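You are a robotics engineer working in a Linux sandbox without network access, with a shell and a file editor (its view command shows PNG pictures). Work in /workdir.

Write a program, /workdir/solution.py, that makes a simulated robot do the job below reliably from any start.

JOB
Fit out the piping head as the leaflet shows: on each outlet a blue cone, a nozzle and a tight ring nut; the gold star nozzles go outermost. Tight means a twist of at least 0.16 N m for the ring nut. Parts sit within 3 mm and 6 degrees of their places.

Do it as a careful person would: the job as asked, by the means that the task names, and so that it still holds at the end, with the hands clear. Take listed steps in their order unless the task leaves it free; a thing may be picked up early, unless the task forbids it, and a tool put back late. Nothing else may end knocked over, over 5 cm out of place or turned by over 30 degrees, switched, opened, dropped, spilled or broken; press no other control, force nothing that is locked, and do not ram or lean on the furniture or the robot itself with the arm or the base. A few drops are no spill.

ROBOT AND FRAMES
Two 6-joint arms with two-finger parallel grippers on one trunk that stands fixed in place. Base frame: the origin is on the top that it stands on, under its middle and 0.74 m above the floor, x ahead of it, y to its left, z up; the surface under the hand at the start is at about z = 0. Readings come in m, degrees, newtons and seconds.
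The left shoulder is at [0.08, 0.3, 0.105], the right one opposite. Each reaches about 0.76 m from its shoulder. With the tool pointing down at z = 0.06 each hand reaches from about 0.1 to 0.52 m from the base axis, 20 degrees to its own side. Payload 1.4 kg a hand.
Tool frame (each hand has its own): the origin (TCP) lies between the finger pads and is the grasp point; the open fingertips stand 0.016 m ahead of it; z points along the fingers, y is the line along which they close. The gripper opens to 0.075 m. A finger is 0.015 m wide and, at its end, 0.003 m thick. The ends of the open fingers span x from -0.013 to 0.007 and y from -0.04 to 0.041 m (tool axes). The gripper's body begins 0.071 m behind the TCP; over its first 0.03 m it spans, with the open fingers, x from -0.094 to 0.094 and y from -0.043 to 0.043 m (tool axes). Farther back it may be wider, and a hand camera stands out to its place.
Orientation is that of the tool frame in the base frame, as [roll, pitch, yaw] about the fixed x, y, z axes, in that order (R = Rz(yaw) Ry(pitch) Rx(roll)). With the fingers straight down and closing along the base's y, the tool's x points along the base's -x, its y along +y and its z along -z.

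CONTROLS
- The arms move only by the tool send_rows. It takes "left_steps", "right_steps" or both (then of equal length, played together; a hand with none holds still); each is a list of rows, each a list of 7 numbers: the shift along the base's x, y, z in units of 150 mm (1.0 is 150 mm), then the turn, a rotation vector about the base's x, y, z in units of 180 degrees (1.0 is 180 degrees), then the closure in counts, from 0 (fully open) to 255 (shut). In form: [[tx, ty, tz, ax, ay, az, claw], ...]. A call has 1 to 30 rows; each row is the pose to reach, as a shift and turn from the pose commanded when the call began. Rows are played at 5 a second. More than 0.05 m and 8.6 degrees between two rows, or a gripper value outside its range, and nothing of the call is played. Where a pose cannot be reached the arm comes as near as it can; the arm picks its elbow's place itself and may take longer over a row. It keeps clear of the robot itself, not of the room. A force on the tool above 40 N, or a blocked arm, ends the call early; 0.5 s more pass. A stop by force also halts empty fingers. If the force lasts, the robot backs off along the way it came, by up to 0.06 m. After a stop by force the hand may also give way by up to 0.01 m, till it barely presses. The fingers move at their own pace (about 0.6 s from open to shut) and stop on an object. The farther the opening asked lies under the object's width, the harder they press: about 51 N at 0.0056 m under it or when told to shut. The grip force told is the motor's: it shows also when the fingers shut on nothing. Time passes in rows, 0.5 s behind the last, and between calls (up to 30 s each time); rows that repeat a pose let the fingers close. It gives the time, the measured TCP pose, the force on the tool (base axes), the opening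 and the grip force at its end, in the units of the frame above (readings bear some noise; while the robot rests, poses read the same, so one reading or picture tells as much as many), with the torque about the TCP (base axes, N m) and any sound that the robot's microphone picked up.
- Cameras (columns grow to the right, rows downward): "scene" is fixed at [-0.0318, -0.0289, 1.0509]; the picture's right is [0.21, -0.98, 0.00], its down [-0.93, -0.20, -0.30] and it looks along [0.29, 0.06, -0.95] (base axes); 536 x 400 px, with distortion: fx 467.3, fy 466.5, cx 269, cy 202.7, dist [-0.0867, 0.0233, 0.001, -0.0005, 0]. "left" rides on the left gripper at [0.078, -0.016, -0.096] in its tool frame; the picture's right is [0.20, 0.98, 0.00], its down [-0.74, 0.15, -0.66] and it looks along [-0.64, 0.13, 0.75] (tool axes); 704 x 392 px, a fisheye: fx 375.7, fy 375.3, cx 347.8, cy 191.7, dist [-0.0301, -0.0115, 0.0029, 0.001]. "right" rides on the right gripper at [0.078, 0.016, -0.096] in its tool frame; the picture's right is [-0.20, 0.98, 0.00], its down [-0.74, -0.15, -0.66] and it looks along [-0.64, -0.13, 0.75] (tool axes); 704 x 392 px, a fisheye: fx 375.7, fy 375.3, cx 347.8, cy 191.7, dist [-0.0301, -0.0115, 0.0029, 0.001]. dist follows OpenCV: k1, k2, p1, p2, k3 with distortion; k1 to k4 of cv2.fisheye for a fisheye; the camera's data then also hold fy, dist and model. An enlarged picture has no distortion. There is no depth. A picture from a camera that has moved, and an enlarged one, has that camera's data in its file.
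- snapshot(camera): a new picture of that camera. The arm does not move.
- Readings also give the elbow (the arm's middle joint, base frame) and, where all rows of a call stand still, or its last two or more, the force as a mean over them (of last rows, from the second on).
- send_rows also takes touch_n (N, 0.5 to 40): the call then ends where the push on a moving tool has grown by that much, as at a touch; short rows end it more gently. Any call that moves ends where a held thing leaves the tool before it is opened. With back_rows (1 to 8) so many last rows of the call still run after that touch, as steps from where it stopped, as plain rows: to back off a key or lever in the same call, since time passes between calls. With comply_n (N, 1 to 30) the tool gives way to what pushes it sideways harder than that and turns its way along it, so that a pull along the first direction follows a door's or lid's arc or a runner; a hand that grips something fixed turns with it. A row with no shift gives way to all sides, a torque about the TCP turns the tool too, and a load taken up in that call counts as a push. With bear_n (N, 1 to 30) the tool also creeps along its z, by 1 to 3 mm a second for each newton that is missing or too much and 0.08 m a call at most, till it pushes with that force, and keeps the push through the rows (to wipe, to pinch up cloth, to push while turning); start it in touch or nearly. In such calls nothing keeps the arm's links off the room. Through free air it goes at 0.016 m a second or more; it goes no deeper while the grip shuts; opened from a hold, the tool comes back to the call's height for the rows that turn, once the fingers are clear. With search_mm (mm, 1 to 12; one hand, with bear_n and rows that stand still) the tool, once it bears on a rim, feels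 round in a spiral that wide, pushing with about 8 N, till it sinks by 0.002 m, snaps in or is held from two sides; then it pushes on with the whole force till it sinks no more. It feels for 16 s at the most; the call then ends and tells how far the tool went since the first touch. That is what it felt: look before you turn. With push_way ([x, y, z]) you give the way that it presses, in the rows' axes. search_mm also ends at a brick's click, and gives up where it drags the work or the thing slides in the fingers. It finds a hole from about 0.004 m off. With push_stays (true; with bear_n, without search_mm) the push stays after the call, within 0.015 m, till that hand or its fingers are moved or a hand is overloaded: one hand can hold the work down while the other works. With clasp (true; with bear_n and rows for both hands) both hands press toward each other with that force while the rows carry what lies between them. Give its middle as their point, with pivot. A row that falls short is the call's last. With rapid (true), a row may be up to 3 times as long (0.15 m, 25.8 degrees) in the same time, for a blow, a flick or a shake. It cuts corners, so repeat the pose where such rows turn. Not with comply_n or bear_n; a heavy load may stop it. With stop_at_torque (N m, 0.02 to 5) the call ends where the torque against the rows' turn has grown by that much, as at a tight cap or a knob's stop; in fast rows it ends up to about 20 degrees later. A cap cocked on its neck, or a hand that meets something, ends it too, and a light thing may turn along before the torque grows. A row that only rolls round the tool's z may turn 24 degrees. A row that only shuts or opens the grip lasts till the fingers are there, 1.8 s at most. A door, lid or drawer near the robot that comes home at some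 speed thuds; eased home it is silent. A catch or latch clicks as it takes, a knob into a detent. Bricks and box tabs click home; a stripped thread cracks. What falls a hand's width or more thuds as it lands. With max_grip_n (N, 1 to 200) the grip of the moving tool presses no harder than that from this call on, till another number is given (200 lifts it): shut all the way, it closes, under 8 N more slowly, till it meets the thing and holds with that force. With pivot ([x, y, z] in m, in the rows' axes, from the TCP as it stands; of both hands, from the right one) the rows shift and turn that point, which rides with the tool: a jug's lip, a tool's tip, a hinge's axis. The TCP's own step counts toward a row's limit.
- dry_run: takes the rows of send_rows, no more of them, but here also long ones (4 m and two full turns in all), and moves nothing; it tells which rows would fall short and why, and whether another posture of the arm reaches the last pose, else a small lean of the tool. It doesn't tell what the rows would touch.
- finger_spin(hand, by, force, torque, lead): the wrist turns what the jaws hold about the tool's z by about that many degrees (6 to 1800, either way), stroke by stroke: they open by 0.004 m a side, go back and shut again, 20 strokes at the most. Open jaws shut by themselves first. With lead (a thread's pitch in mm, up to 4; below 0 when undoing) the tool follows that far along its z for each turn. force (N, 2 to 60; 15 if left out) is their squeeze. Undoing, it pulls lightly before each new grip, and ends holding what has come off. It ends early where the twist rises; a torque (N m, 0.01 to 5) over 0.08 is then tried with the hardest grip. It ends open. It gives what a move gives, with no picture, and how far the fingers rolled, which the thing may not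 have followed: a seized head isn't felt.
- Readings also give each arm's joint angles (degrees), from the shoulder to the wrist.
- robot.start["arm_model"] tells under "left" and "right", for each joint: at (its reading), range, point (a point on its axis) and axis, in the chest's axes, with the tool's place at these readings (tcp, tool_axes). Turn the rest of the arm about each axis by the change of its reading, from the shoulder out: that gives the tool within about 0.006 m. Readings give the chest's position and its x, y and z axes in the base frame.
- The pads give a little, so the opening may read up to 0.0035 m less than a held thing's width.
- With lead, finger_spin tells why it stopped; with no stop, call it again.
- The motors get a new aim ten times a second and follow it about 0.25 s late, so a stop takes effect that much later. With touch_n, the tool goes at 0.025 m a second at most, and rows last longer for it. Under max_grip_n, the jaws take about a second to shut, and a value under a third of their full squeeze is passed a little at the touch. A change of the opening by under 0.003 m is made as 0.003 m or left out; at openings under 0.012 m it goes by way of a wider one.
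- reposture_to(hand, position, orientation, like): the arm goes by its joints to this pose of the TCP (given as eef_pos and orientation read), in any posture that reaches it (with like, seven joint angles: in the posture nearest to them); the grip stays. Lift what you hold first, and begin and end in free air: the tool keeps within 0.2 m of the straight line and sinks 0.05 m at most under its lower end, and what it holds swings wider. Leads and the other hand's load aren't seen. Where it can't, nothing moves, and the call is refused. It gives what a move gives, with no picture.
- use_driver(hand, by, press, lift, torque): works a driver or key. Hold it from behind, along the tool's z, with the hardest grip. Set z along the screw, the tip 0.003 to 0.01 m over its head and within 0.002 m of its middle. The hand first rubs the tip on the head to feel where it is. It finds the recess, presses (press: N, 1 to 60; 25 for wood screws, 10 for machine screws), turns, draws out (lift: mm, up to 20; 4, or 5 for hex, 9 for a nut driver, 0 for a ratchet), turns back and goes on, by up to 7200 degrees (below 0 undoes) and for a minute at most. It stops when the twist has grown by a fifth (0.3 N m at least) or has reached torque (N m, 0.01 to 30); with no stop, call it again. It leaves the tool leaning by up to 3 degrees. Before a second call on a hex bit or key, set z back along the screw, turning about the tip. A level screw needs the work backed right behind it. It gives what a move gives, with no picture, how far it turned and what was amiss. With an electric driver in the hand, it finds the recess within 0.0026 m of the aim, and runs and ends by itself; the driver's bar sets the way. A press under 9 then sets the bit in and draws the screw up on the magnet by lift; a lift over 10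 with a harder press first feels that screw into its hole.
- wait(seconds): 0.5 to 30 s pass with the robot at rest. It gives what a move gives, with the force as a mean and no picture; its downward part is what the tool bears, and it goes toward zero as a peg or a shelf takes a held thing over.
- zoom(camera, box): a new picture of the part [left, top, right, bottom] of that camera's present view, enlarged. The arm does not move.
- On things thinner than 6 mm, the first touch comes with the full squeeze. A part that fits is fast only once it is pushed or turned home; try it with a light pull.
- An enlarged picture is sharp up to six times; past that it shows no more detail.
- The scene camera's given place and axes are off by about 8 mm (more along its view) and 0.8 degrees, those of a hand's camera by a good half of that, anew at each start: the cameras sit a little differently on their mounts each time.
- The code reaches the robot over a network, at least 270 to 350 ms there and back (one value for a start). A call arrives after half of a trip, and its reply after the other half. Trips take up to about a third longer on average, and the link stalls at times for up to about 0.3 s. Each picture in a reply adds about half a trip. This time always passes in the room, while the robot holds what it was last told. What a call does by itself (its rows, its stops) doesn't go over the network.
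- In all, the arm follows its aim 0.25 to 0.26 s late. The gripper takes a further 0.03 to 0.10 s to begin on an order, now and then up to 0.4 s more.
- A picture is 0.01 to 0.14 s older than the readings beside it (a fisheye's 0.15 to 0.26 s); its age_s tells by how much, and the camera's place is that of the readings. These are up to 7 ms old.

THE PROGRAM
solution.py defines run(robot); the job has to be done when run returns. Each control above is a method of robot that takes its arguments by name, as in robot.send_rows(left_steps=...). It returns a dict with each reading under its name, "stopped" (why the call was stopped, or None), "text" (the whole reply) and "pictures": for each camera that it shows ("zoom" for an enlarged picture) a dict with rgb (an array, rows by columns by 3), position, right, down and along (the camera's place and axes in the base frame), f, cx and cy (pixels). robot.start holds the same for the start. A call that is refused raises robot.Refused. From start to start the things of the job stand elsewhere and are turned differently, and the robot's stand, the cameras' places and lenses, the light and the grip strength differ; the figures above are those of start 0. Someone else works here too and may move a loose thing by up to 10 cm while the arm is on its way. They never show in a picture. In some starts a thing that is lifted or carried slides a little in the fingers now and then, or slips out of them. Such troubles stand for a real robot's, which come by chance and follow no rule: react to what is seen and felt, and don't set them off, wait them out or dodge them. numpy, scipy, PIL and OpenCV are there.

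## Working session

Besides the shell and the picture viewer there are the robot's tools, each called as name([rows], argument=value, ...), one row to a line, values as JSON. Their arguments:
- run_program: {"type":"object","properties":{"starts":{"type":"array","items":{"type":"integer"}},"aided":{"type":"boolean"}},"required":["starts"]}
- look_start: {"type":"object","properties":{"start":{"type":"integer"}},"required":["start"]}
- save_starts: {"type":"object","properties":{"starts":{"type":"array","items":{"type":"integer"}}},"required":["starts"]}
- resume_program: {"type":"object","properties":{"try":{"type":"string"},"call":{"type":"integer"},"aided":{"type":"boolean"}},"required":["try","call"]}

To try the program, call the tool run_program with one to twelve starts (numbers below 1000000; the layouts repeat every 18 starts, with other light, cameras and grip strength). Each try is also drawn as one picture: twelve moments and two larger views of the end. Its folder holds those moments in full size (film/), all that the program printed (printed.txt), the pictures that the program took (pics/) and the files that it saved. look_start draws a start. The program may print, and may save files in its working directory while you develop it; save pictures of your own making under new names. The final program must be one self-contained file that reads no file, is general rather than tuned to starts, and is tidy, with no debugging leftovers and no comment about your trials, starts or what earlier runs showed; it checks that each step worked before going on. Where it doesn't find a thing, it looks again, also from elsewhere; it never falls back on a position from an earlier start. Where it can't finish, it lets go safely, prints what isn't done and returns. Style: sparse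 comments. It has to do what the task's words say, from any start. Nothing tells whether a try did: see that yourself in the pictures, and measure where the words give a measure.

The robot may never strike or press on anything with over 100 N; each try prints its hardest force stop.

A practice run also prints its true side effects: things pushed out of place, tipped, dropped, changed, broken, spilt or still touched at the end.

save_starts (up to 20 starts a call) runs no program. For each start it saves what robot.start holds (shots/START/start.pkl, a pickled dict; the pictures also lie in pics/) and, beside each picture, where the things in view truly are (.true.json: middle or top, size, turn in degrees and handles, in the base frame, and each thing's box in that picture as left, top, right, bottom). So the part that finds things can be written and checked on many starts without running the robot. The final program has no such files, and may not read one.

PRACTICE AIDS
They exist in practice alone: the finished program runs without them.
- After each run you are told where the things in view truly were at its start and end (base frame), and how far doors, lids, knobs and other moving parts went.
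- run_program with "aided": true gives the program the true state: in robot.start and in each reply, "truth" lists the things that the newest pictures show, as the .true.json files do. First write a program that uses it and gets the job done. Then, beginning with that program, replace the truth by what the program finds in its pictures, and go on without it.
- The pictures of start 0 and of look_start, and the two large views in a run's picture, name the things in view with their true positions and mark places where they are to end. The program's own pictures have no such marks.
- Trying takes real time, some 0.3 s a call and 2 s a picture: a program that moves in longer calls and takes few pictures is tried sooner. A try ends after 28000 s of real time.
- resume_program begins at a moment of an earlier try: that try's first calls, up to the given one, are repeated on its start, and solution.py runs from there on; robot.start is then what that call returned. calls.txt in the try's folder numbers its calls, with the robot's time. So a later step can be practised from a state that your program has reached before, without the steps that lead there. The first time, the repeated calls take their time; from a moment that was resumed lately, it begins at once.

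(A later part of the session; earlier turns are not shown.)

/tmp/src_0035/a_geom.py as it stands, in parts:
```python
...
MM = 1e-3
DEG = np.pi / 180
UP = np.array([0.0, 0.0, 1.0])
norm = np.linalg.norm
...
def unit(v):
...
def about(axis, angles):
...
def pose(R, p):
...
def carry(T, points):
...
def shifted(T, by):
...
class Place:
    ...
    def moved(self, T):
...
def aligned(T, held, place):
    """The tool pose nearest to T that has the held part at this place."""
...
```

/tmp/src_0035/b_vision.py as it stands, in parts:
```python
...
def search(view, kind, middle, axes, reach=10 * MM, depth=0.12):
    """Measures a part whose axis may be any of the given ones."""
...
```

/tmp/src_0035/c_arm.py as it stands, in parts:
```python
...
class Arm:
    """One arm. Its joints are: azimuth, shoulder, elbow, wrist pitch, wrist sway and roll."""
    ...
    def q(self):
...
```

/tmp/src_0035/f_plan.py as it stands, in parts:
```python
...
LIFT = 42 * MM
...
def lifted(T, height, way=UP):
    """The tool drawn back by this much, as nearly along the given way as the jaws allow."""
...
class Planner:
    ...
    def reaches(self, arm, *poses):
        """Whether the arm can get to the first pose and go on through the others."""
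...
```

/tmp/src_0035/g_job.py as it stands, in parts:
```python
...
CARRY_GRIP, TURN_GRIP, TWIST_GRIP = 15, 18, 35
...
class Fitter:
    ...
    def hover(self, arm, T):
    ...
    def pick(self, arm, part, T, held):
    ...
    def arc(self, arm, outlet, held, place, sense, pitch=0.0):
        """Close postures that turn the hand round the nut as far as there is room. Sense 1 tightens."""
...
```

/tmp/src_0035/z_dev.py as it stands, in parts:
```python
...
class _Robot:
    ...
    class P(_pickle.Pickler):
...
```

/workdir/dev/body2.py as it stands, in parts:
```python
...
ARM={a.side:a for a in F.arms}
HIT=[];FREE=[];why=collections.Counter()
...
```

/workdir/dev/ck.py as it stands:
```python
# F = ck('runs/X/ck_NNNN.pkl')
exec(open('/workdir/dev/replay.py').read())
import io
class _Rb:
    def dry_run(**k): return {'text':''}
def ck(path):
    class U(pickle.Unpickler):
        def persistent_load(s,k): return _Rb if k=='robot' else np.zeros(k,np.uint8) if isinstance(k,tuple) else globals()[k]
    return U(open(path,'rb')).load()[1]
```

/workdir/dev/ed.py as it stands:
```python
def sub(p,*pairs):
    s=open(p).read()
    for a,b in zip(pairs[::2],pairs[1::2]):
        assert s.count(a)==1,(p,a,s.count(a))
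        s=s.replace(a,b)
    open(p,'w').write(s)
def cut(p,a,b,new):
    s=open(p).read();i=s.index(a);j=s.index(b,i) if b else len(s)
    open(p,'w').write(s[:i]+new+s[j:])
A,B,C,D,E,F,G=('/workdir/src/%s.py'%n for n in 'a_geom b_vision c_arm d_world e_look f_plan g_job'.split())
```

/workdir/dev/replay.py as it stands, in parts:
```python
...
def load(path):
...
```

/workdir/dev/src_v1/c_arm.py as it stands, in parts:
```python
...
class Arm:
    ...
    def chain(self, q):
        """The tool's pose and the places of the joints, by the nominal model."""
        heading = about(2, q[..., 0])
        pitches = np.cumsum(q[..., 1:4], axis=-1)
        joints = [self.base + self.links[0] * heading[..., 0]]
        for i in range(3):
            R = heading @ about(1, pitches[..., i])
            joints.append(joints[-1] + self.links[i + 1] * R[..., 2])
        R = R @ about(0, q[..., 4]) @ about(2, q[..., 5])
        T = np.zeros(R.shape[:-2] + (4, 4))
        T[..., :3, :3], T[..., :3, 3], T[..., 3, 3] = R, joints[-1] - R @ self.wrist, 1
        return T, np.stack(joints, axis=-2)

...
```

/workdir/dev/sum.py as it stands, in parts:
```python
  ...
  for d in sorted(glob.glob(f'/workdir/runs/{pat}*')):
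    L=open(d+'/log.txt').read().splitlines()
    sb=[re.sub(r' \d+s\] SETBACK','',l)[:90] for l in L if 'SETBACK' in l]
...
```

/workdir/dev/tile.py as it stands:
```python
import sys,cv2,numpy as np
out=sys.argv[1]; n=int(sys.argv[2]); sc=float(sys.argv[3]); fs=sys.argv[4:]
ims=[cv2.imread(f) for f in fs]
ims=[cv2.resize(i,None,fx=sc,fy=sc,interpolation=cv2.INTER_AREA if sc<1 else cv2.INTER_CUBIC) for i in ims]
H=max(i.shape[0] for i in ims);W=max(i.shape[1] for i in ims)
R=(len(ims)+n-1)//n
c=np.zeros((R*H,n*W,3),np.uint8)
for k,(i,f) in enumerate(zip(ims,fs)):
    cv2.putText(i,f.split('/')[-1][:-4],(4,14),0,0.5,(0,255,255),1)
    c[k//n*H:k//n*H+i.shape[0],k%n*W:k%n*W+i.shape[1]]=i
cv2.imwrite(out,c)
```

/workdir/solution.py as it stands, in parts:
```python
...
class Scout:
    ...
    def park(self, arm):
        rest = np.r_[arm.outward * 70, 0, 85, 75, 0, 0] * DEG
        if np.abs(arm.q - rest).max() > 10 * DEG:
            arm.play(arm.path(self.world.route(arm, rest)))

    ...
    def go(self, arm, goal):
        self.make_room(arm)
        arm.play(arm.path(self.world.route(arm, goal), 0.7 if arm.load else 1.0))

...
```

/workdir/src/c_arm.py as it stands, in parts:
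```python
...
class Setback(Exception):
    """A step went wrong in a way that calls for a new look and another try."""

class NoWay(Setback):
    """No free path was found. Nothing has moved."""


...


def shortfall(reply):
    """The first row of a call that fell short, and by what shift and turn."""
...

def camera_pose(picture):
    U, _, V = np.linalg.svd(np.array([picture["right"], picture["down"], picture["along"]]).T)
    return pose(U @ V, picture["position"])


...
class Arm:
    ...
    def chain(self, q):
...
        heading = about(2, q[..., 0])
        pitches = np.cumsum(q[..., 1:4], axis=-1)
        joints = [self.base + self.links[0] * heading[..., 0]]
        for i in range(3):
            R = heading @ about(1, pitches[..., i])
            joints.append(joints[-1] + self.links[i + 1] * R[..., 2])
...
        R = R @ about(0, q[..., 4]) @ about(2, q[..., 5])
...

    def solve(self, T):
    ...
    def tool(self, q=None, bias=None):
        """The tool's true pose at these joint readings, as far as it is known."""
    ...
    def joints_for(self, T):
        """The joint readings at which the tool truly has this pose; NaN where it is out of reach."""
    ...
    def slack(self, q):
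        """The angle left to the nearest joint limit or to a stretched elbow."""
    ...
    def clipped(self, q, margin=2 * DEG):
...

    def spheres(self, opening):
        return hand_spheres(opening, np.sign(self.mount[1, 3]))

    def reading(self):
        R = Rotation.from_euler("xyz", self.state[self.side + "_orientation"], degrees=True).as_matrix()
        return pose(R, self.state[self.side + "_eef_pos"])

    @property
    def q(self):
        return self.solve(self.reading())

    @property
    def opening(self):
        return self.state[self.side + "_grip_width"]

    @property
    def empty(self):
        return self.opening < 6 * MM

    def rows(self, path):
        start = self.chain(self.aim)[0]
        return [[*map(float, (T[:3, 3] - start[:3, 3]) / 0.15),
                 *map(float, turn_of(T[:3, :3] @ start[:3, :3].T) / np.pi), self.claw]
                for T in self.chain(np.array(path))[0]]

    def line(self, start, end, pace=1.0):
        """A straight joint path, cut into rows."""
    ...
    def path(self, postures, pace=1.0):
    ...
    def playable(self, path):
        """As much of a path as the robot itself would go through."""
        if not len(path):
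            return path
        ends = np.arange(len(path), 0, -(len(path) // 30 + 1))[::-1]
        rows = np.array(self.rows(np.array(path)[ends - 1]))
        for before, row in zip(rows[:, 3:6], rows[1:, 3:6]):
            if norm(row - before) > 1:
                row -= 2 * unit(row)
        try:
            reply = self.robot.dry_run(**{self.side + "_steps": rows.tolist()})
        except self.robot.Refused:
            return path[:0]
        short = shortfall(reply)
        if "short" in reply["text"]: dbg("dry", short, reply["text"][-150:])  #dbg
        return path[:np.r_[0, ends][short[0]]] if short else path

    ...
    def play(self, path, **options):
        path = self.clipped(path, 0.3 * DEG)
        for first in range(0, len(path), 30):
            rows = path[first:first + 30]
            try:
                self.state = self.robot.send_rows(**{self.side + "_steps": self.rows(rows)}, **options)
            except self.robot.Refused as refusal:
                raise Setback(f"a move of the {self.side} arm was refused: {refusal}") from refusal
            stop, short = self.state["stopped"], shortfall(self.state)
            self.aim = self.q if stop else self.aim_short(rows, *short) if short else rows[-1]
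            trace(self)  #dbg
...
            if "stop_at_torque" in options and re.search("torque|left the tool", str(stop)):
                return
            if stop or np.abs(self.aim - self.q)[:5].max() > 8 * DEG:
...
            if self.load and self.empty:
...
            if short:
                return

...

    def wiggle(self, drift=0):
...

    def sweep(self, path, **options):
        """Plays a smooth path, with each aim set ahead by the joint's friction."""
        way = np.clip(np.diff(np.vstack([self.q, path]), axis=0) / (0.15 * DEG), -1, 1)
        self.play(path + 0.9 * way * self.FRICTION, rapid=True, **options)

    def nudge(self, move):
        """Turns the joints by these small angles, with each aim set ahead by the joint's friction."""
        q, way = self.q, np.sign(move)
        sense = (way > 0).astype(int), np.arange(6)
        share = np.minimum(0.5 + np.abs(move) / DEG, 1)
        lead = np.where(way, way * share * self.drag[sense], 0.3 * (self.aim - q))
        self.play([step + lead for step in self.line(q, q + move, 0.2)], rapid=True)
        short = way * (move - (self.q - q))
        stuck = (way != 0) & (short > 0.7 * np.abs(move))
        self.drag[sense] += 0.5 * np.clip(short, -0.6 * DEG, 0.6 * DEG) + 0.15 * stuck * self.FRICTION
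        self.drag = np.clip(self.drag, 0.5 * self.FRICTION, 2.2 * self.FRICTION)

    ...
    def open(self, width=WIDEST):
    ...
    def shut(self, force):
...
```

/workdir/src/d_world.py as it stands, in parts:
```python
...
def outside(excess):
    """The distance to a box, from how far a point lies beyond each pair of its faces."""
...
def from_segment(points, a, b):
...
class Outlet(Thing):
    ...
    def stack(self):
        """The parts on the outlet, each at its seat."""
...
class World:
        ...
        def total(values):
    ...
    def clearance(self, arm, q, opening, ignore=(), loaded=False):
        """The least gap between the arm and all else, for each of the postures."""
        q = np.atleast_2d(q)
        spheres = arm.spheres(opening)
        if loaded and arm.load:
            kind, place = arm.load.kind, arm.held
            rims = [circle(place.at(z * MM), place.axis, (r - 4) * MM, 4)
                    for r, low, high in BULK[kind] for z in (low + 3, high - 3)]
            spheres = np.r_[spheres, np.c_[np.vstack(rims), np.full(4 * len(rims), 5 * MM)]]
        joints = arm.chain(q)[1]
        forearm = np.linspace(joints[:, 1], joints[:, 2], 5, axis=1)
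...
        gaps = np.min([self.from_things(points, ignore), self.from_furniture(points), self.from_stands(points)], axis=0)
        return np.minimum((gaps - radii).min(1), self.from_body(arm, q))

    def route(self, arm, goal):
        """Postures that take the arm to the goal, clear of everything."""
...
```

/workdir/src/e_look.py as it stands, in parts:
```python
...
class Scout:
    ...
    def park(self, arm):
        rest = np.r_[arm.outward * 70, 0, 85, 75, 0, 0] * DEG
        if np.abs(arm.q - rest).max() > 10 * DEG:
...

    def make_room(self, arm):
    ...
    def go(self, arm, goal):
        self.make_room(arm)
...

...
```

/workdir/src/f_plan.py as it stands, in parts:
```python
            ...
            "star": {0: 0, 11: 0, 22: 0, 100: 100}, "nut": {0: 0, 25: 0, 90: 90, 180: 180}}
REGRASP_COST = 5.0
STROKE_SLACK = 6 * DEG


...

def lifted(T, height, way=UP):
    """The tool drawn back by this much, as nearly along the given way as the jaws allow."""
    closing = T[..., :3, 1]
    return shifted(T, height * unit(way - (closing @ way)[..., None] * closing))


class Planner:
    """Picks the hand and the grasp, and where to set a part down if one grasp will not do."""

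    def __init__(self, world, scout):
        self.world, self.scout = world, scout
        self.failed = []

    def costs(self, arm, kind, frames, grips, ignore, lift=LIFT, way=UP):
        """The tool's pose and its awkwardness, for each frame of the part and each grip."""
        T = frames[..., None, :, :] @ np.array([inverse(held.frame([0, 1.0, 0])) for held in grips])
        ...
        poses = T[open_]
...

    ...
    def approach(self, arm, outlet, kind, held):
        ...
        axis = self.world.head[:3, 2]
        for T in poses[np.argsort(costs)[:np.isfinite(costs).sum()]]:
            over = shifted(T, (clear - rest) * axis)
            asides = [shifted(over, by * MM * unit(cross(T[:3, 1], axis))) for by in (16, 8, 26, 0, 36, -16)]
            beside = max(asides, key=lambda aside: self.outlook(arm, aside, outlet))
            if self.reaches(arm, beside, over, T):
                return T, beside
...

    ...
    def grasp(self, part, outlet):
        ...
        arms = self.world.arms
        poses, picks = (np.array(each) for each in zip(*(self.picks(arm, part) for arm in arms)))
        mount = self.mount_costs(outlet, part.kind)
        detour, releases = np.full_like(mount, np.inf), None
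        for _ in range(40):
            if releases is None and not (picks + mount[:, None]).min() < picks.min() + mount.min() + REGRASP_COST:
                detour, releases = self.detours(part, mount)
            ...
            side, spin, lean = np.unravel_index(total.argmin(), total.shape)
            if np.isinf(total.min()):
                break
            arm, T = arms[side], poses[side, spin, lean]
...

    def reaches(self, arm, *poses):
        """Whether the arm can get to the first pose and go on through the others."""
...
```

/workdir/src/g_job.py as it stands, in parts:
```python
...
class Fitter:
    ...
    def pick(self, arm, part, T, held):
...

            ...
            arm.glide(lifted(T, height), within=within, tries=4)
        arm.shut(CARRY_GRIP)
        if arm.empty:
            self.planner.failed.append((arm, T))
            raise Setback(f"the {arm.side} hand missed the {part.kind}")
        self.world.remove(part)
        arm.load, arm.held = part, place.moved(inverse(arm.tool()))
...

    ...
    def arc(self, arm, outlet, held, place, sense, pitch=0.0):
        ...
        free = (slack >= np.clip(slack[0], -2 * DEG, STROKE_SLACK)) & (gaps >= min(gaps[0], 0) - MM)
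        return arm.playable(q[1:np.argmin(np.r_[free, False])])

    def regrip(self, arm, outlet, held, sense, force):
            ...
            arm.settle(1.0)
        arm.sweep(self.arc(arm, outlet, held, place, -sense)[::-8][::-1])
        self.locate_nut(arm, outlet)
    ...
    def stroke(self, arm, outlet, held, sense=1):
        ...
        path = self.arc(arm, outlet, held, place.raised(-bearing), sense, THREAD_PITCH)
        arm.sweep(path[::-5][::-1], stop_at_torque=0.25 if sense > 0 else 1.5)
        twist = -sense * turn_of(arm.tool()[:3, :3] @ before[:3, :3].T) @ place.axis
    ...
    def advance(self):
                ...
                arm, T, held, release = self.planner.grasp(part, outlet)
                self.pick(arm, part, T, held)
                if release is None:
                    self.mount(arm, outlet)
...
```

```bash
cd /workdir && cp -r src /tmp/src_0035 && python3 - <<'E'
exec(open('dev/ed.py').read())
sub(C,'''class NoWay(Setback):
    """No free path was found. Nothing has moved."""
''','''class NoWay(Setback):
    """No free path was found. Nothing has moved."""


class Blocked(Setback):
    """An arm did not get to where it was sent, or lost its load on the way."""
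''',
'''        """The tool's pose and the places of the joints, by the nominal model."""''',
'''        """The tool's pose and the places of the joints and of the wrist's motor, by the nominal model."""''',
'''        R = R @ about(0, q[..., 4]) @ about(2, q[..., 5])
        return pose(R, joints[-1] - R @ self.wrist), np.stack(joints, axis=-2)
''','''        motor = joints[-1] - 55 * MM * R[..., 0]
        R = R @ about(0, q[..., 4]) @ about(2, q[..., 5])
        return pose(R, joints[-1] - R @ self.wrist), np.stack([*joints, motor], axis=-2)
''',
'''            if "stop_at_torque" in options and re.search("torque|left the tool", str(stop)):
                return
            if stop or np.abs((path if short else rows)[-1] - self.q)[:5].max() > 8 * DEG:
                raise Setback(f"the {self.side} arm stopped: {stop or 'it fell short of its aim'}")
            if self.load and self.empty:
                raise Setback(f"the {self.load.kind} is no longer in the {self.side} hand")
            if short:
                return
''','''            if "leant on" in self.state["text"] and not leant:
                self.play(self.line(self.aim, self.clear_aim))
                raise Blocked(f"the {self.side} arm touched something")
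            if "stop_at_torque" in options and re.search("torque|left the tool", str(stop)):
                return
            if stop or np.abs(self.aim - self.q)[:5].max() > 8 * DEG:
                raise Blocked(f"the {self.side} arm stopped: {stop or 'it does not follow its aim'}")
            if self.load and self.empty:
                raise Blocked(f"the {self.load.kind} is no longer in the {self.side} hand")
            if short:
                return

    def travel(self, postures):
        self.play(self.path(postures, 0.7 if self.load else 1.0))
        if np.abs(postures[-1] - self.q).max() > 8 * DEG:
            raise Blocked(f"the {self.side} arm fell short of its aim")
''')
sub(E,'''            arm.play(arm.path(self.world.route(arm, rest)))''','''            arm.travel(self.world.route(arm, rest))''',
'''        arm.play(arm.path(self.world.route(arm, goal), 0.7 if arm.load else 1.0))''','''        arm.travel(self.world.route(arm, goal))''')
sub(D,'''        points = np.concatenate([carry(arm.tool(q), spheres[:, :3]), forearm], axis=1)
        radii = np.r_[spheres[:, 3] + 0.03 * norm(spheres[:, :3], axis=1), np.full(5, 0.05)]''',
'''        points = np.concatenate([carry(arm.tool(q), spheres[:, :3]), forearm, joints[:, 4:]], axis=1)
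        radii = np.r_[spheres[:, 3] + 0.03 * norm(spheres[:, :3], axis=1), np.full(6, 0.05)]''')
E
cat dev/body2.py; cat dev/probe2.py
```

```text
exec(open('/workdir/dev/ck.py').read())
import collections
F=ck('/workdir/runs/017_start22/ck_0044.pkl');W=F.world
for a in F.arms: a.bias[:]=0
W.things=[];W.outlets=[];W.head=None;W.from_furniture=lambda p: np.full(p.shape[:-1],1.0)
ARM={a.side:a for a in F.arms}
HIT=[];FREE=[];why=collections.Counter()
for k,s in enumerate((0,3,9)):
    out,geo=pickle.load(open(f'/workdir/runs/018_start{s}/probe.pkl','rb'))
    for side,op,path,text in out:
        m=re.search(r'\(row (\d+): ([^;]*);',text)
        why[m and m[2][:50],m and int(m[1])<6]+=1
        if not m: FREE.append((side,op,path[-1],k))
        elif 'meet' in m[2] and int(m[1])>5:
            i=int(m[1])-1;HIT.append((side,op,(path[i]+path[i-1])/2,k,m[2]))

def run(robot):
    import time
    t0=time.time(); F=Fitter(robot); W=F.world
    W.from_furniture=lambda p: np.full(p.shape[:-1],1.0)
    rng=np.random.default_rng(int(abs(robot.start["left_eef_pos"][0])*1e6)+int(abs(robot.start["right_eef_pos"][1])*1e4))
    out=[]
    while time.time()-t0<600:
        arm=F.arms[rng.integers(2)]; n=400
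        opening=rng.choice([0.02,0.044,0.058,0.075]); arm.claw=int(round(255*(1-opening/0.075)))
        c=arm.base*[1,1,0] if rng.random()<0.75 else np.zeros(3)
        a=rng.uniform(-2.1,2.1,n); r=rng.uniform(0.04,0.2,n)
        p=c+np.c_[r*np.cos(a),r*np.sin(a),rng.uniform(0.015,0.14,n)]
        R=Rotation.from_rotvec(np.c_[rng.normal(0,0.3,(n,2)),np.zeros(n)]).as_matrix()@about(2,rng.uniform(0,6.3,n))@about(1,np.pi)
        q=arm.solve(pose(R,p)); q=q[arm.slack(q)>3*DEG]
        g=W.clearance(arm,q,opening); q=q[(g>-22*MM)&(g<-10*MM)][:6]
        for inner in q:
            T=arm.chain(inner)[0]
            ways=unit(rng.normal(0,1,(60,3)))
            qs=arm.solve(shifted(T,0.04*ways)); qs=qs[arm.slack(qs)>3*DEG]
            if not len(qs): continue
            gs=W.clearance(arm,qs,opening); outer=qs[gs.argmax()]
            if gs.max()<14*MM: continue
            far=arm.clipped(outer+np.array([0,0.1,-0.6,0,0,0]))
            path=np.vstack([np.linspace(arm.aim,far,3)[1:],np.linspace(far,outer,3)[1:],np.linspace(outer,inner,27)[1:]])
            rows=np.array(arm.rows(path))
            for b,row in zip(rows[:,3:6],rows[1:,3:6]):
                if norm(row-b)>1: row-=2*unit(row)
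            try: text=robot.dry_run(**{arm.side+"_steps":rows.tolist()})["text"]
            except robot.Refused as e: continue
            out.append((arm.side,opening,path,text[-400:]))
    _pickle.dump((out,[(a.base,a.mount) for a in F.arms]),open("probe.pkl","wb")); print(len(out))
```

```bash
cd /workdir && python3 - <<'E'
exec(open('dev/ed.py').read())
sub(C,'''            rows = path[first:first + 30]
''','''            rows, start, touching = path[first:first + 30], self.aim, self.touching
''',
'''            if "leant on" in self.state["text"] and not leant:
                self.play(self.line(self.aim, self.clear_aim))
                raise Blocked(f"the {self.side} arm touched something")
''','',
'''            if self.load and self.empty:
                raise Blocked''','''            if self.touching and not touching:
                self.play([*rows[:short and short[0]][::-1], start], rapid=True)
                raise Blocked(f"the {self.side} arm touched something")
            if self.load and self.empty:
                raise Blocked''',
'''    def rows(self, path):''','''    @property
    def touching(self):
        return "leant on" in self.state["text"]

    def rows(self, path):''')
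E
cat > /tmp/t3.py <<'E'
exec(open('/workdir/dev/body2.py').read())
np.set_printoptions(precision=1,suppress=True,linewidth=200)
print(why)
def parts(side,q):
    arm=ARM[side];T,J=arm.chain(q);S=arm.spheres(Arm.WIDEST);P=carry(T,S[:,:3]);foot=arm.base*[1,1,0]
    d={'ball':norm(P,axis=1)-.055,'post':norm(P[:,:2],axis=1)-.027,'plate':outside(np.abs(P-foot)-[.037,.1,.01]),'col':from_segment(P,foot,arm.base)-.04,
       'sh':norm(P-J[0],axis=1)-.045,'up0':from_segment(P,J[0],J[0]+.13*(J[1]-J[0]))-.039,'up':from_segment(P,J[0],J[1])-.029}
    o={k:((v-S[:,3]).min(),(v-S[:,3]).argmin()) for k,v in d.items()}
    o['motor']=(norm(J[4,:2])-.027-.03,0)
    k=min(o,key=lambda k:o[k][0]); i=o[k][1]
    return k,o[k][0]/MM,(P[i]-foot)/MM,S[i]/MM
for name,L in (('HIT',HIT),('FREE',FREE)):
    R=[parts(h[0],h[2]) for h in L]
    for k in sorted({r[0] for r in R}):
        g=[r[1] for r in R if r[0]==k]; print(name,k,len(g),np.percentile(g,[0,5,25,50,75,95,100]))
    if name=='HIT':
        for r in [r for r in R if r[0] in('plate','col')][:40]: print('  ',r)
rec=pickle.load(open('/workdir/runs/017_start22/rec.pkl','rb'))
for r in rec:
    if r[0] in (228,229,230,231,255,256,257,258,259,260,262,263,264,270,280,290,304): print(r[0],parts(r[1],r[2]))
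E
python3 /tmp/t3.py
```

```text
Counter({("the arm would meet the robot's body", False): 1694, ("the arm would meet the robot's body", True): 983, (None, None): 237, ('the arm would meet the other arm', True): 36, ('joint 4 at its end (1 is at the shoulder)', True): 3, ('joint 6 at its end (1 is at the shoulder)', True): 2})
HIT ball 26 [-1.7 -1.2  3.4  6.5 10.5 13.2 15.3]
HIT col 10 [-5.2 -2.3  2.   2.9  4.3  9.9 13.4]
HIT motor 18 [-29.5 -25.3 -19.5 -14.9  -6.7  11.3  13.9]
HIT plate 11 [-10.   -8.9  -4.5  -2.2  11.7  14.5  14.8]
HIT post 121 [-34.4 -21.2 -10.4  -1.8   3.    8.3  20.2]
HIT sh 1076 [-14.8  -7.9  -0.9   1.8   3.6   9.4  25.3]
HIT up 182 [-7.5 -5.2 -3.3 -1.9  1.3  6.9 25. ]
HIT up0 250 [-10.   -7.8  -2.4   0.2   5.1  10.2  18.4]
   ('plate', np.float64(14.812233952025766), array([  38. , -112.5,   22.8]), array([ 3.4, 40.6, -2. ,  3.1]))
   ('plate', np.float64(14.197652250829977), array([ -50.9, -104.7,   17.7]), array([-1.3, 39.9,  7. ,  2.4]))
   ('plate', np.float64(11.972432365644762), array([50.4, 69.2, 12.8]), array([  4.8, -39.2,  14.5,   1.7]))
   ('col', np.float64(2.2592480059993454), array([43.9,  1.7, 17.7]), array([  4.8, -39.2,  14.5,   1.7]))
   ('col', np.float64(2.5963959614640832), array([44.2,  3.1, 28.3]), array([-4.5, 39.2, 14.5,  1.7]))
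   ('plate', np.float64(-7.879525119938329), array([ 12.7, -93.8,   0.4]), array([  4.8, -39.2,  14.5,   1.7]))
   ('col', np.float64(-5.184483463342108), array([ 53.8, -10.5,  51.5]), array([  86.,   16., -106.,   20.]))
   ('plate', np.float64(11.421127126361581), array([ -29. , -109.9,   18.6]), array([  4.8, -39.2,  14.5,   1.7]))
   ('col', np.float64(13.444026165132565), array([37.4, 40.5, 39.8]), array([ 4.8, 39.2, 14.5,  1.7]))
   ('col', np.float64(3.154619944513458), array([ 41.9, -16.1,  52.3]), array([  4.8, -39.2,  14.5,   1.7]))
   ('col', np.float64(1.2346013804228688), array([42.8,  3. , 41.9]), array([  4.8, -39.2,  14.5,   1.7]))
   ('plate', np.float64(-3.2371104569369757), array([35.5, 17.6,  2.7]), array([  4.8, -39.2,  14.5,   1.7]))
   ('col', np.float64(1.9641659998733407), array([43.6,  2.8, 31.9]), array([ -4.5, -39.2,  14.5,   1.7]))
   ('col', np.float64(5.469731659510556), array([ 32.6, -34.1,  38.8]), array([  4.8, -39.2,  14.5,   1.7]))
   ('plate', np.float64(8.786123874093493), array([ 41.4, -49.6,  19.5]), array([ -4.5, -39.2,  14.5,   1.7]))
   ('plate', np.float64(-3.7852754349613376), array([35.6, 89. , -8.6]), array([ 4.1, 39.9,  7. ,  2.4]))
   ('col', np.float64(4.57879870294442), array([37.6, 27. , 40.5]), array([ 4.8, 39.2, 14.5,  1.7]))
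   ('col', np.float64(3.4317702157872567), array([39. , 22.7, 19. ]), array([ 4.8, 39.2, 14.5,  1.7]))
   ('plate', np.float64(-2.174683813760372), array([ 36.1, -35.6,   9.5]), array([ -1.4, -39.2,  14.5,   1.7]))
   ('plate', np.float64(-9.983147435560475), array([30.1, 61.3,  0.6]), array([ 3.4, 40.6, -2. ,  3.1]))
   ('plate', np.float64(-5.212659217868342), array([33.5, 65.1, -1.5]), array([  4.8, -39.2,  14.5,   1.7]))
FREE ball 3 [-19.6 -19.4 -18.7 -17.7  -8.7  -1.5   0.3]
FREE motor 26 [-35.9 -32.5 -24.9 -19.3 -16.2  -7.8   5.8]
FREE post 197 [-26.9 -18.3 -14.9 -11.8  -7.8   8.2  38.8]
FREE sh 10 [-17.  -16.5 -12.  -10.4  -8.9  -8.   -8. ]
FREE up 1 [-5.3 -5.3 -5.3 -5.3 -5.3 -5.3 -5.3]
228 ('sh', np.float64(-1.8068907189246786), array([ 58.1,  47.5, 106.7]), array([ -6. , -50. , -63. ,  12.5]))
229 ('sh', np.float64(-1.9850419323090944), array([ 58. ,  47.3, 106.1]), array([ -6. , -50. , -63. ,  12.5]))
230 ('sh', np.float64(-1.9850419323090944), array([ 58. ,  47.3, 106.1]), array([ -6. , -50. , -63. ,  12.5]))
231 ('sh', np.float64(-1.9850419323090944), array([ 58. ,  47.3, 106.1]), array([ -6. , -50. , -63. ,  12.5]))
255 ('sh', np.float64(9.778196319118704), array([49.5, 53.1, 80.8]), array([  3.4, -40.6,  -2. ,   3.1]))
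256 ('sh', np.float64(9.778196319118704), array([49.5, 53.1, 80.8]), array([  3.4, -40.6,  -2. ,   3.1]))
257 ('sh', np.float64(9.778196319118704), array([49.5, 53.1, 80.8]), array([  3.4, -40.6,  -2. ,   3.1]))
258 ('sh', np.float64(9.78007872440619), array([49.5, 53.1, 80.8]), array([  3.4, -40.6,  -2. ,   3.1]))
259 ('sh', np.float64(9.78007872440619), array([49.5, 53.1, 80.8]), array([  3.4, -40.6,  -2. ,   3.1]))
260 ('sh', np.float64(9.78007872440619), array([49.5, 53.1, 80.8]), array([  3.4, -40.6,  -2. ,   3.1]))
262 ('sh', np.float64(9.78007872440619), array([49.5, 53.1, 80.8]), array([  3.4, -40.6,  -2. ,   3.1]))
263 ('sh', np.float64(9.786958192163608), array([49.3, 52.9, 80.3]), array([  3.4, -40.6,  -2. ,   3.1]))
264 ('sh', np.float64(9.826325346837589), array([49.3, 52.6, 79.6]), array([  3.4, -40.6,  -2. ,   3.1]))
280 ('sh', np.float64(4.5255850429631295), array([53.6, 49.4, 88.7]), array([  0. , -44. , -28. ,   6.5]))
290 ('sh', np.float64(2.8190245608991393), array([ 60.3,  51.6, 101. ]), array([ -6. , -50. , -63. ,  12.5]))
304 ('sh', np.float64(2.4064198451601153), array([52.7, 52.8, 92.7]), array([ -2.5, -46.5, -44. ,   9. ]))
```

```bash
cd /workdir && cat > /tmp/t4.py <<'E'
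exec(open('/workdir/dev/body2.py').read())
from scipy.optimize import least_squares
np.set_printoptions(precision=1,suppress=True,linewidth=200)
import glob
EV=[]
for d in glob.glob('/workdir/runs/01[67]_start*'):
    calls={int(m[1]) for m in re.finditer(r"\[(\d+) \d+s\]   !! None .*would meet the robot's body",open(d+'/log.txt').read())}
    last=None
    for r in pickle.load(open(d+'/rec.pkl','rb')):
        if r[0] in calls and (last is None or np.abs(r[2]-last).max()>.01): EV.append((r[1],0,r[2]));last=r[2]
print(len(EV))
def prep(L):
    H=[];U=[];Wp=[]
    for h in L:
        arm=ARM[h[0]];q=h[2];T,J=arm.chain(q);S=arm.spheres(Arm.WIDEST);P=carry(T,S[:,:3])
        R=about(2,q[0]);H.append((P-J[0])@R);U.append((P-J[0])@R@about(1,q[1]));Wp.append(np.vstack([P,J[4]]))
    return np.array(H)/MM,np.array(U)/MM,np.array(Wp)/MM,S[:,3]/MM,S[:,:3]/MM
H,U,Wp,rad,SP=prep(HIT+EV)
ev=np.arange(len(H))>=len(HIT)
keep=norm(Wp[...,:2],axis=-1).min(1)>90
H,U,ev=H[keep],U[keep],ev[keep];print(len(H),ev.sum())
grp=np.r_[[0]*9,1,1,2,3,4,4,np.repeat([5,5,6,6,7,7,8,8],8)]
def model(p,full=False):
    sh=outside(np.stack([np.hypot(H[...,0],H[...,2])-p[0],np.abs(H[...,1]-p[2])-p[1]],-1))-p[3]
    br=outside(np.abs(H-[p[4],0,-50])-[p[5],p[6],55])-5
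    up0=outside(np.abs(U-[p[7],0,p[8]])-[p[9],p[10],p[8]])-5
    up=outside(np.abs(U-[0,0,130])-[p[11],p[12],130])-5
    g=np.array([sh,br,up0,up])-(rad+np.r_[0,p[13:]][grp])
    if full: return g
    return g.min((0,2))
def old():
    d=[norm(H,axis=-1)-45,from_segment(U,np.zeros(3),np.array([0,0,34.]))-39,from_segment(U,np.zeros(3),np.array([0,0,264.]))-29,from_segment(H,np.array([-20,0,-105.]),np.array([-20,0,0.]))-40]
    return (np.array(d)-rad).min((0,2))
pc=[0,5,25,50,75,95,100]
g=old();print('old',np.percentile(g,pc),np.percentile(g[ev],pc))
p0=np.r_[30,30,0,5,-20,28,28,0,25,25,25,20,20,np.zeros(8)]
r=least_squares(lambda p:np.r_[model(p)*(1+2*ev),0.3*(p-p0)],p0,loss='soft_l1',f_scale=1.5,diff_step=None,max_nfev=40)
g=model(r.x);print(r.x);print('new',np.percentile(g,pc),np.percentile(g[ev],pc))
G=model(r.x,True);k=G.min(2).argmin(0);s=grp[G.min(0).argmin(1)]
for i in range(4): 
    if (k==i).any(): print('part',i,(k==i).sum(),np.percentile(g[k==i],pc))
for i in range(9):
    if (s==i).any(): print('grp',i,(s==i).sum(),np.percentile(g[s==i],pc))
E
time python3 /tmp/t4.py
```

```text
22
1511 17
old [-14.8  -7.5  -1.9   1.5   3.7   9.8  25.3] [-4.3 -3.2 -1.8 -0.3  1.4  3.8  9.8]
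[ 14.5   2.2  -0.5  22.9 -21.2  26.8  11.   -1.   25.1  24.   22.8  15.4   7.9  -1.7  -0.    4.6  19.4  11.7  -0.   10.8   9.5]
new [-16.1  -7.9  -2.    0.1   2.1   7.4  22.1] [-5.6 -5.  -4.1 -3.1 -1.   1.2  6.3]
part 0 928 [-15.6  -7.2  -1.9   0.1   2.    8.3  22.1]
part 1 16 [-5.5 -5.2 -1.5  0.   1.2  6.9  9.2]
part 2 444 [-16.1  -9.1  -3.3   0.3   2.6   7.1  21.6]
part 3 123 [-3.9 -2.4 -1.  -0.2  1.3  5.   7.4]
grp 1 4 [-2.4 -2.3 -1.9 -0.4  5.3 16.  18.7]
grp 3 514 [-13.6  -8.3  -2.3   0.2   2.4   6.2  21.6]
grp 4 69 [-16.1  -9.3  -3.8   0.6   3.6  12.2  21. ]
grp 5 97 [-5.1 -2.6 -1.4 -0.   1.1  6.8 11.9]
grp 7 380 [-4.2 -2.8 -1.2  0.1  1.6  6.4 22.1]
grp 8 447 [-15.6  -9.9  -3.    0.2   2.2  10.4  21.3]
real	0m23.481s
user	0m21.904s
sys	0m2.953s
```

```bash
cd /workdir && python3 - <<'E'
exec(open('dev/ed.py').read())
import re
cut(F,'def lifted(T, height, way=UP):','class Planner:','')
for p in (F,G):
    s=open(p).read(); s=re.sub(r'(?<![.\w])lifted\(','arm.lifted(',s).replace('way=UP','way=None'); open(p,'w').write(s)
sub(C,'''    def spheres(self, opening):''','''    def lifted(self, T, height, way=None):
        """The tool drawn back as nearly along a way as the jaws allow: by default up, and off the arm's own foot."""
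        if way is None:
            out = (T[..., :3, 3] - self.base) * [1, 1, 0]
            way = UP + unit(out) * np.clip(2 - norm(out, axis=-1, keepdims=True) / 0.075, 0, 1)
        closing = T[..., :3, 1]
        return shifted(T, height * unit(way - (closing * way).sum(-1, keepdims=True) * closing))

    def spheres(self, opening):''',
'''    def sweep(self, path, **options):
        """Plays a smooth path, with each aim set ahead by the joint's friction."""
        way = np.clip(np.diff(np.vstack([self.q, path]), axis=0) / (0.15 * DEG), -1, 1)
        self.play(path + 0.9 * way * self.FRICTION, rapid=True, **options)
''','''    def led(self, start, path):
        """The aims for a smooth path, each set ahead by the joint's friction."""
        way = np.clip(np.diff(np.vstack([start, path]), axis=0) / (0.15 * DEG), -1, 1)
        return self.clipped(path + 0.9 * way * self.FRICTION, 0.3 * DEG)

    def sweep(self, path, **options):
        self.play(self.led(self.q, path), rapid=True, **options)
''',
'''        short = way * (move - (self.q - q))
''','''        if shortfall(self.state):
            self.drag = np.array([0.8 * self.FRICTION] * 2)
            return
        short = way * (move - (self.q - q))
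''')
sub(F,'''    def costs(self, arm, kind''','''    @contextlib.contextmanager
    def trying(self, arm, T):
        """Notes a pose as a poor choice if the arm gets into trouble there."""
        try:
            yield
        except Blocked:
            self.failed.append((arm, T))
            raise

    def costs(self, arm, kind''')
cut(F,'    def reaches(self, arm, *poses):',None,'''    def reaches(self, arm, poses, margin):
        """Whether the arm can go through these poses and back, were they nearer to its foot by the margin."""
        inward = margin * unit((arm.base - poses[-1][:3, 3]) * [1, 1, 0])
        stops = arm.joints_for(shifted(np.array(poses), inward))
        if arm.slack(stops).min() < -6 * DEG:
            return False
        self.scout.make_room(arm)
        try:
            path = arm.path(self.world.route(arm, arm.clipped(stops[0])))
        except NoWay:
            return False
        there = np.vstack([np.linspace(a, b, 1 + 10 // (len(stops) - 1))[1:] for a, b in zip(stops, stops[1:])])
        path = [*thinned(path, len(path) // 10 + 1), *arm.led(stops[0], np.vstack([there, there[-2::-1], stops[0]]))]
        return len(arm.playable(path)) == len(path)
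''')
sub(F,'''        for T in poses[np.argsort(costs)[:np.isfinite(costs).sum()]]:
''','''        for margin, T in itertools.product(MARGINS, poses[np.argsort(costs)[:np.isfinite(costs).sum()]]):
''','self.reaches(arm, beside, over, T)','self.reaches(arm, [beside, over, T], margin)',
'''        for _ in range(40):
            if releases is None''','''        for margin, attempt in itertools.product(MARGINS, range(25)):
            if attempt == 0:
                picks = costs.copy()
            if releases is None''',
'poses, picks = (np.array(each)','poses, costs = (np.array(each)',
'''            if np.isinf(total.min()):
                break''','''            if np.isinf(total.min()):
                continue''',
'self.reaches(arm, arm.lifted(T, LIFT), T)','self.reaches(arm, [arm.lifted(T, LIFT), T], margin)',
'REGRASP_COST = 5.0\n','REGRASP_COST = 5.0\nMARGINS = (5 * MM, 0)\n')
sub(C,'''        ends = np.arange(len(path), 0, -(len(path) // 30 + 1))[::-1]
''','''        ends = thinned(np.arange(len(path)) + 1, (len(path) - 1) // 30 + 1)
''','''def camera_pose(picture):''','''def thinned(path, step):
    """Every so many of a path's postures, the last among them."""
    return path[::-step][::-1]


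def camera_pose(picture):''')
sub(G,'self.arc(arm, outlet, held, place, -sense)[::-8][::-1]','thinned(self.arc(arm, outlet, held, place, -sense), 8)','path[::-5][::-1]','thinned(path, 5)',
'''        arm.shut(CARRY_GRIP)
        if arm.empty:
            self.planner.failed.append((arm, T))
            raise Setback(f"the {arm.side} hand missed the {part.kind}")
''','''        if norm(arm.tool()[:3, 3] - T[:3, 3]) > 4 * MM:
            raise Blocked(f"the {arm.side} hand did not get down to the {part.kind}")
        arm.shut(CARRY_GRIP)
        if arm.empty:
            raise Blocked(f"the {arm.side} hand missed the {part.kind}")
''',
'''                self.pick(arm, part, T, held)
''','''                with self.planner.trying(arm, T):
                    self.pick(arm, part, T, held)
''',
'''        self.hover(arm, arm.lifted(aligned(T, arm.held, place), LIFT))
''','''        with self.planner.trying(arm, T):
            self.hover(arm, arm.lifted(aligned(T, arm.held, place), LIFT))
''',
'''        return arm.playable(q[1:np.argmin(np.r_[free, False])])
''','''        path = q[1:np.argmin(np.r_[free, False])]
        playable = len(arm.playable(path))
        return path if playable == len(path) else path[:playable - min(3, playable // 4)]
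''')
E
sed -n 1,140p runs/017_start51/log.txt | grep -v "route\|servo" | cut -c1-200 | tail -75
```

```text
[44 69s] cone [ 148.9 -103.9   15.2] [-54.2   3.4 -18.2] 2 0.67
[44 69s] cone [ 275.4 -259.3   26.9] [ 0.   0.  57.3] 2 0.59
[44 69s] cone [174.1 253.4  16.4] [-47.9  -0.4  31.4] 3 0.24
[44 69s] star [393.5  77.5  34.2] [ 0.   0.  57.3] 5 1.1
[44 69s] star [ 491.4 -127.5   32.2] [-3.6  0.6 57.2] 6 0.83
[44 69s] plain [484.  -65.8  34.1] [ 0.   0.  57.3] 7 0.89
[44 69s] plain [ 425.8 -167.6   34.4] [ 0.   0.  57.3] 4 0.47
[44 69s] nut [462.2  21.3  21.2] [ 0.   0.  57.3] 5 1.56
[44 69s] nut [ 420.1 -321.5   21. ] [ 0.   0.  57.3] 3 0.89
[44 69s] nut [ 363.  -168.6   21.1] [ 0.   0.  57.3] 3 0.84
[44 69s] nut [376.5 323.7  20.9] [ 0.   0.  57.3] 2 0.52
[44 69s] holder [276.7 200.1  17.3] [ 0.   0.  57.3] 2 0.81
[44 69s] holder [275.6 264.9  17.3] [ 0.   0.  57.3] 2 0.8
[44 69s] holder [ 283.9 -296.1   17.5] [ 0.   0.  57.3] 2 0.78
[44 69s] holder [ 282.6 -231.1   17.3] [ 0.   0.  57.3] 3 0.74
[44 69s] outlet [268.5  88.6  56.5] [-0.1  1.5 57.3] 3 0.89
[44 69s] outlet [269.2  19.   56.1] [ 1.6  1.9 57.2] 5 1.22
[44 69s] outlet [270.8 -50.9  56.7] [-1.2  3.5 57.2] 2 0.46
[44 69s] outlet [ 271.6 -120.9   55.3] [ 0.7 -1.8 57.3] 3 0.85
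[44 69s] board [344. -16.] 1.0 head [ 0.6 -0.3 57.3]
[44 69s] left [ 0.2  0.2 -0.2 -1.1 -1.3  0.2 -0.2  0.8 -0.2 -0.4 -0.   0.   0.3] [ 0.  -0.5  0.3 -4.7  2.7  2.7] [-0.  -0.4 -0.1]
[44 69s] right [-0.1  0.1 -0.2 -2.6 -1.6 -0.7  0.5  0.1 -0.9  0.4 -0.6  0.4 -0.2] [-0.   0.5 -0.2 -6.3  3.   3.2] [-0.5 -0.6  0. ]
[57 111s]   new cone [243.9 308.3  95.4] [-0.8 -0.   0.5] 0.43
[57 111s] STEP cone [243.9 308.3  95.4] 57.6 to 0
[57 111s] plan left lean -36.0 pick 0.29 mount 1.69 detour inf [  2.7 -32.8 118.4  74.7   1.7   0.8]
[63 125s] SETBACK a cone is not where it was seen
[68 134s]   new cone [149.2  34.4  12.2] [-0.4 -0.9 -0.3] 0.58
[68 134s] STEP cone [ 275.4 -259.3   26.9] 0.0 to 3
[68 134s] plan right lean 6.0 pick 0.22 mount 0.11 detour inf [ 16.4  -7.4 116.6  71.9  -3.8 -62.3]
[75 153s]   see cone 0.87 1.0 [ 278.6 -256.1   29.3] [3.2 3.2 2.5] [ 0.9 -0.  57.3]
[79 159s]   see cone 0.88 1.0 [ 277. -256.   28.] [1.5 2.2 1. ] [ 0.7 -0.1 57.3]
[87 170s]   grip 0.89 0.79 change [ 1.7 -0.3 -0.1] 0.12 w 20.6
[91 177s]   grip 0.88 0.79 change [ 0. -0.  0.] 0.1 w 20.6
[91 177s]   outlet outlet 0.77 1.0 [ 273.5 -122.6   60.9] [ 2.4 -0.8 -0.5] [ 1.  -0.2 57.3]
[95 181s]   grip 0.87 0.79 change [ 0.   0.1 -0.1] 0.15 w 20.6
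[103 192s]   pressed [-0.5 -0.5  0. ] 0.15
[108 197s]   see cone 0.86 1.0 [ 272.1 -122.2   65.3] [-1.2  0.   0.2] [ 0.9 -0.2 57.3]
[108 197s]   seated [-0.3 -0.5 -0. ] -0.01 0.44
[108 197s] STEP cone [174.2 252.8  15.9] 56.78 to 0
[108 197s] plan left lean -54.0 pick 2.2 mount 3.61 detour inf [-37.4 -15.8 128.5  75.7 -14.1 -27.2]
[115 212s]   see cone 0.84 1.0 [176.9 251.6  17.9] [ 2.7 -1.3  2.1] [-46.8  -1.   33. ]
[120 218s]   see cone 0.82 1.0 [175.8 251.4  16.8] [ 0.8 -0.8 -0.3] [-46.7  -1.1  33.1]
[124 226s]   !! stopped in row 2 (left hand): the held thing left the tool; the commanded pose is now the measured one ['stopped in row 2 (left hand): the held thing left the tool; the commanded pose 
[124 226s] SETBACK the left arm stopped: stopped in row 2 (left hand): the held thing left the tool; the commanded pose is now the measured one
[133 243s]   new cone [175.8 254.4  16.9] [-0.8 -0.   0.6] 0.47
[133 243s] STEP cone [175.8 254.4  16.9] 56.21 to 0
[133 243s] plan left lean -54.0 pick 2.12 mount 3.6 detour inf [-36.5 -15.  127.4  76.1 -14.1 -25.9]
[139 259s]   see cone 0.86 1.0 [176.  253.6  16.8] [ 0.2 -0.8 -0.1] [-46.8  -0.2  33.1]
[142 262s]   see cone 0.83 1.0 [177.  252.8  16.3] [ 1.2 -1.2 -0.5] [-46.8  -0.3  33. ]
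[147 271s]   !! stopped in row 2 (left hand): the held thing left the tool; the commanded pose is now the measured one ['stopped in row 2 (left hand): the held thing left the tool; the commanded pose 
[147 271s] SETBACK the left arm stopped: stopped in row 2 (left hand): the held thing left the tool; the commanded pose is now the measured one
[160 293s]   new cone [176.1 257.   15.1] [-0.8  0.   0.6] 0.61
[160 293s] STEP cone [176.1 257.   15.1] 54.48 to 1
[160 293s] plan right lean -54.0 pick 4.43 mount 3.65 detour 6.34 [ 74.4  39.3  69.5  42.7   1.7 101.7]
[168 320s]   see cone 0.82 1.0 [177.5 255.5  20.4] [ 1.4 -1.5  5.3] [-46.3   1.2  33.7]
[175 328s]   see cone 0.82 1.0 [174.8 255.   18.1] [-1.5  0.2 -0.2] [-46.4   1.3  33.6]
[182 339s]   grip 0.85 0.61 change [-0.7  3.7  1. ] 3.83 w 20.7
[187 356s]   grip 0.81 0.61 change [0. 0. 0.] 0.07 w 20.7
[191 362s]   grip 0.8 0.61 change [-0.  0.  0.] 0.07 w 20.7
```

```bash
cd /workdir && grep -c "held thing left" runs/01[1-7]_start*/log.txt | grep -v ":0"; for d in runs/01[67]_start*; do grep -A0 "plan .* lean -\?\(42\|48\|54\)" $d/log.txt | cut -c1-90 | sed "s|^|$d |"; done | head -30; python3 - <<'E'
import pickle,numpy as np
np.set_printoptions(precision=1,suppress=True,linewidth=200)
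rec=pickle.load(open(f'runs/017_start51/rec.pkl','rb'))
for r in rec:
    if 121<=r[0]<=125 or 144<=r[0]<=148 or 176<=r[0]<=182: print(r[0],r[1],r[4],r[6])
E
ls runs/017_start51/d_01[1-8]*jpg; python3 dev/tile.py /tmp/a.png 3 0.6 runs/017_start51/d_0120_locate.jpg runs/017_start51/d_0142_locate.jpg runs/017_start51/d_0182_grip.jpg; sed -n '/^\[120 /,/^\[124 /p;/^\[142 /,/^\[147 /p' runs/017_start51/log.txt | cut -c1-150
```

```text
runs/016_start19/log.txt:5
runs/016_start20/log.txt:2
runs/016_start27/log.txt:4
runs/016_start28/log.txt:2
runs/016_start32/log.txt:2
runs/017_start22/log.txt:2
runs/017_start29/log.txt:2
runs/017_start34/log.txt:2
runs/017_start51/log.txt:10
runs/017_start53/log.txt:2
runs/016_start33 [80 130s] plan left lean -54.0 pick 1.0 mount 3.57 detour inf [-27.7 -19.5 129.2  74.3  -6
runs/017_start29 [418 648s] plan left lean -54.0 pick 1.99 mount 4.02 detour inf [-35.5  39.1  63.8  76.5  
runs/017_start51 [108 197s] plan left lean -54.0 pick 2.2 mount 3.61 detour inf [-37.4 -15.8 128.5  75.7 -1
runs/017_start51 --
runs/017_start51 [133 243s] plan left lean -54.0 pick 2.12 mount 3.6 detour inf [-36.5 -15.  127.4  76.1 -1
runs/017_start51 --
runs/017_start51 [160 293s] plan right lean -54.0 pick 4.43 mount 3.65 detour 6.34 [ 74.4  39.3  69.5  42.7
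121 left [-1.4, -0.8, 2.3] 0.044
122 left [-1.3, -1.9, 1.4] 0.044
123 left [-0.3, -2.9, 4.1] 0.025
124 left [0.2, 0.1, 1.1] 0.0
125 left [-0.5, 0.1, 1.1] 0.0
144 left [-0.4, -1.9, 2.2] 0.045
145 left [0.2, -2.5, 0.2] 0.045
146 left [-0.8, -1.5, 0.8] 0.0285
147 left [0.0, -1.1, -0.6] 0.0055
148 left [0.2, -0.4, 0.3] 0.0
176 right [-2.1, -5.2, 0.9] 0.0446
177 right [-2.5, -6.2, 0.1] 0.0446
178 right [-1.6, -5.9, 0.1] 0.0207
179 right [0.0, 2.0, -1.6] 0.0207
180 right [2.6, 6.8, -0.8] 0.0207
181 right [1.1, 0.8, -2.9] 0.0207
runs/017_start51/d_0115_locate.jpg
runs/017_start51/d_0120_locate.jpg
runs/017_start51/d_0130_seek.jpg
runs/017_start51/d_0133_seek.jpg
runs/017_start51/d_0139_locate.jpg
runs/017_start51/d_0142_locate.jpg
runs/017_start51/d_0157_seek.jpg
runs/017_start51/d_0160_seek.jpg
runs/017_start51/d_0168_locate.jpg
runs/017_start51/d_0175_locate.jpg
runs/017_start51/d_0182_grip.jpg
runs/017_start51/d_0187_grip.jpg
runs/017_start51/d_0187_nooutlet.jpg
[120 218s]   see cone 0.82 1.0 [175.8 251.4  16.8] [ 0.8 -0.8 -0.3] [-46.7  -1.1  33.1]
[121 220s]   servo [6.6 1.4] [-0.7  1.2 -0.3] [-0.1  0.1  0.1  0.1 -0.3 -0.2] [0.5 1.  1.1 1.3 1.1 1.  0.4 0.7 0.8 1.4 1.2 1.2]
[122 221s]   servo [6.  0.7] [-0.1  0.4  0.8] [-0.1 -0.2 -0.   0.2 -0.2 -0.1] [0.5 1.  1.1 1.4 1.1 1.  0.3 0.7 1.  1.4 1.2 1.2]
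[124 226s]   !! stopped in row 2 (left hand): the held thing left the tool; the commanded pose is now the measured one ['stopped in row 2 (left hand):
[142 262s]   see cone 0.83 1.0 [177.  252.8  16.3] [ 1.2 -1.2 -0.5] [-46.8  -0.3  33. ]
[143 264s]   servo [6.7 0.3] [-0.  -0.2 -0. ] [-0.4 -0.1  0.1 -0.  -0.2 -0.3] [0.5 1.  1.1 1.3 1.1 1.  0.5 0.8 0.9 1.4 1.2 1. ]
[145 267s]   servo [6.7 1.3 0.7] [-0.5 -0.3 -0.4] [-0.4 -0.5  0.3 -0.2 -0.1  0.1] [0.5 1.  1.1 1.3 1.1 1.  0.9 1.  0.8 1.4 1.2 1.1]
[147 271s]   !! stopped in row 2 (left hand): the held thing left the tool; the commanded pose is now the measured one ['stopped in row 2 (left hand):
```

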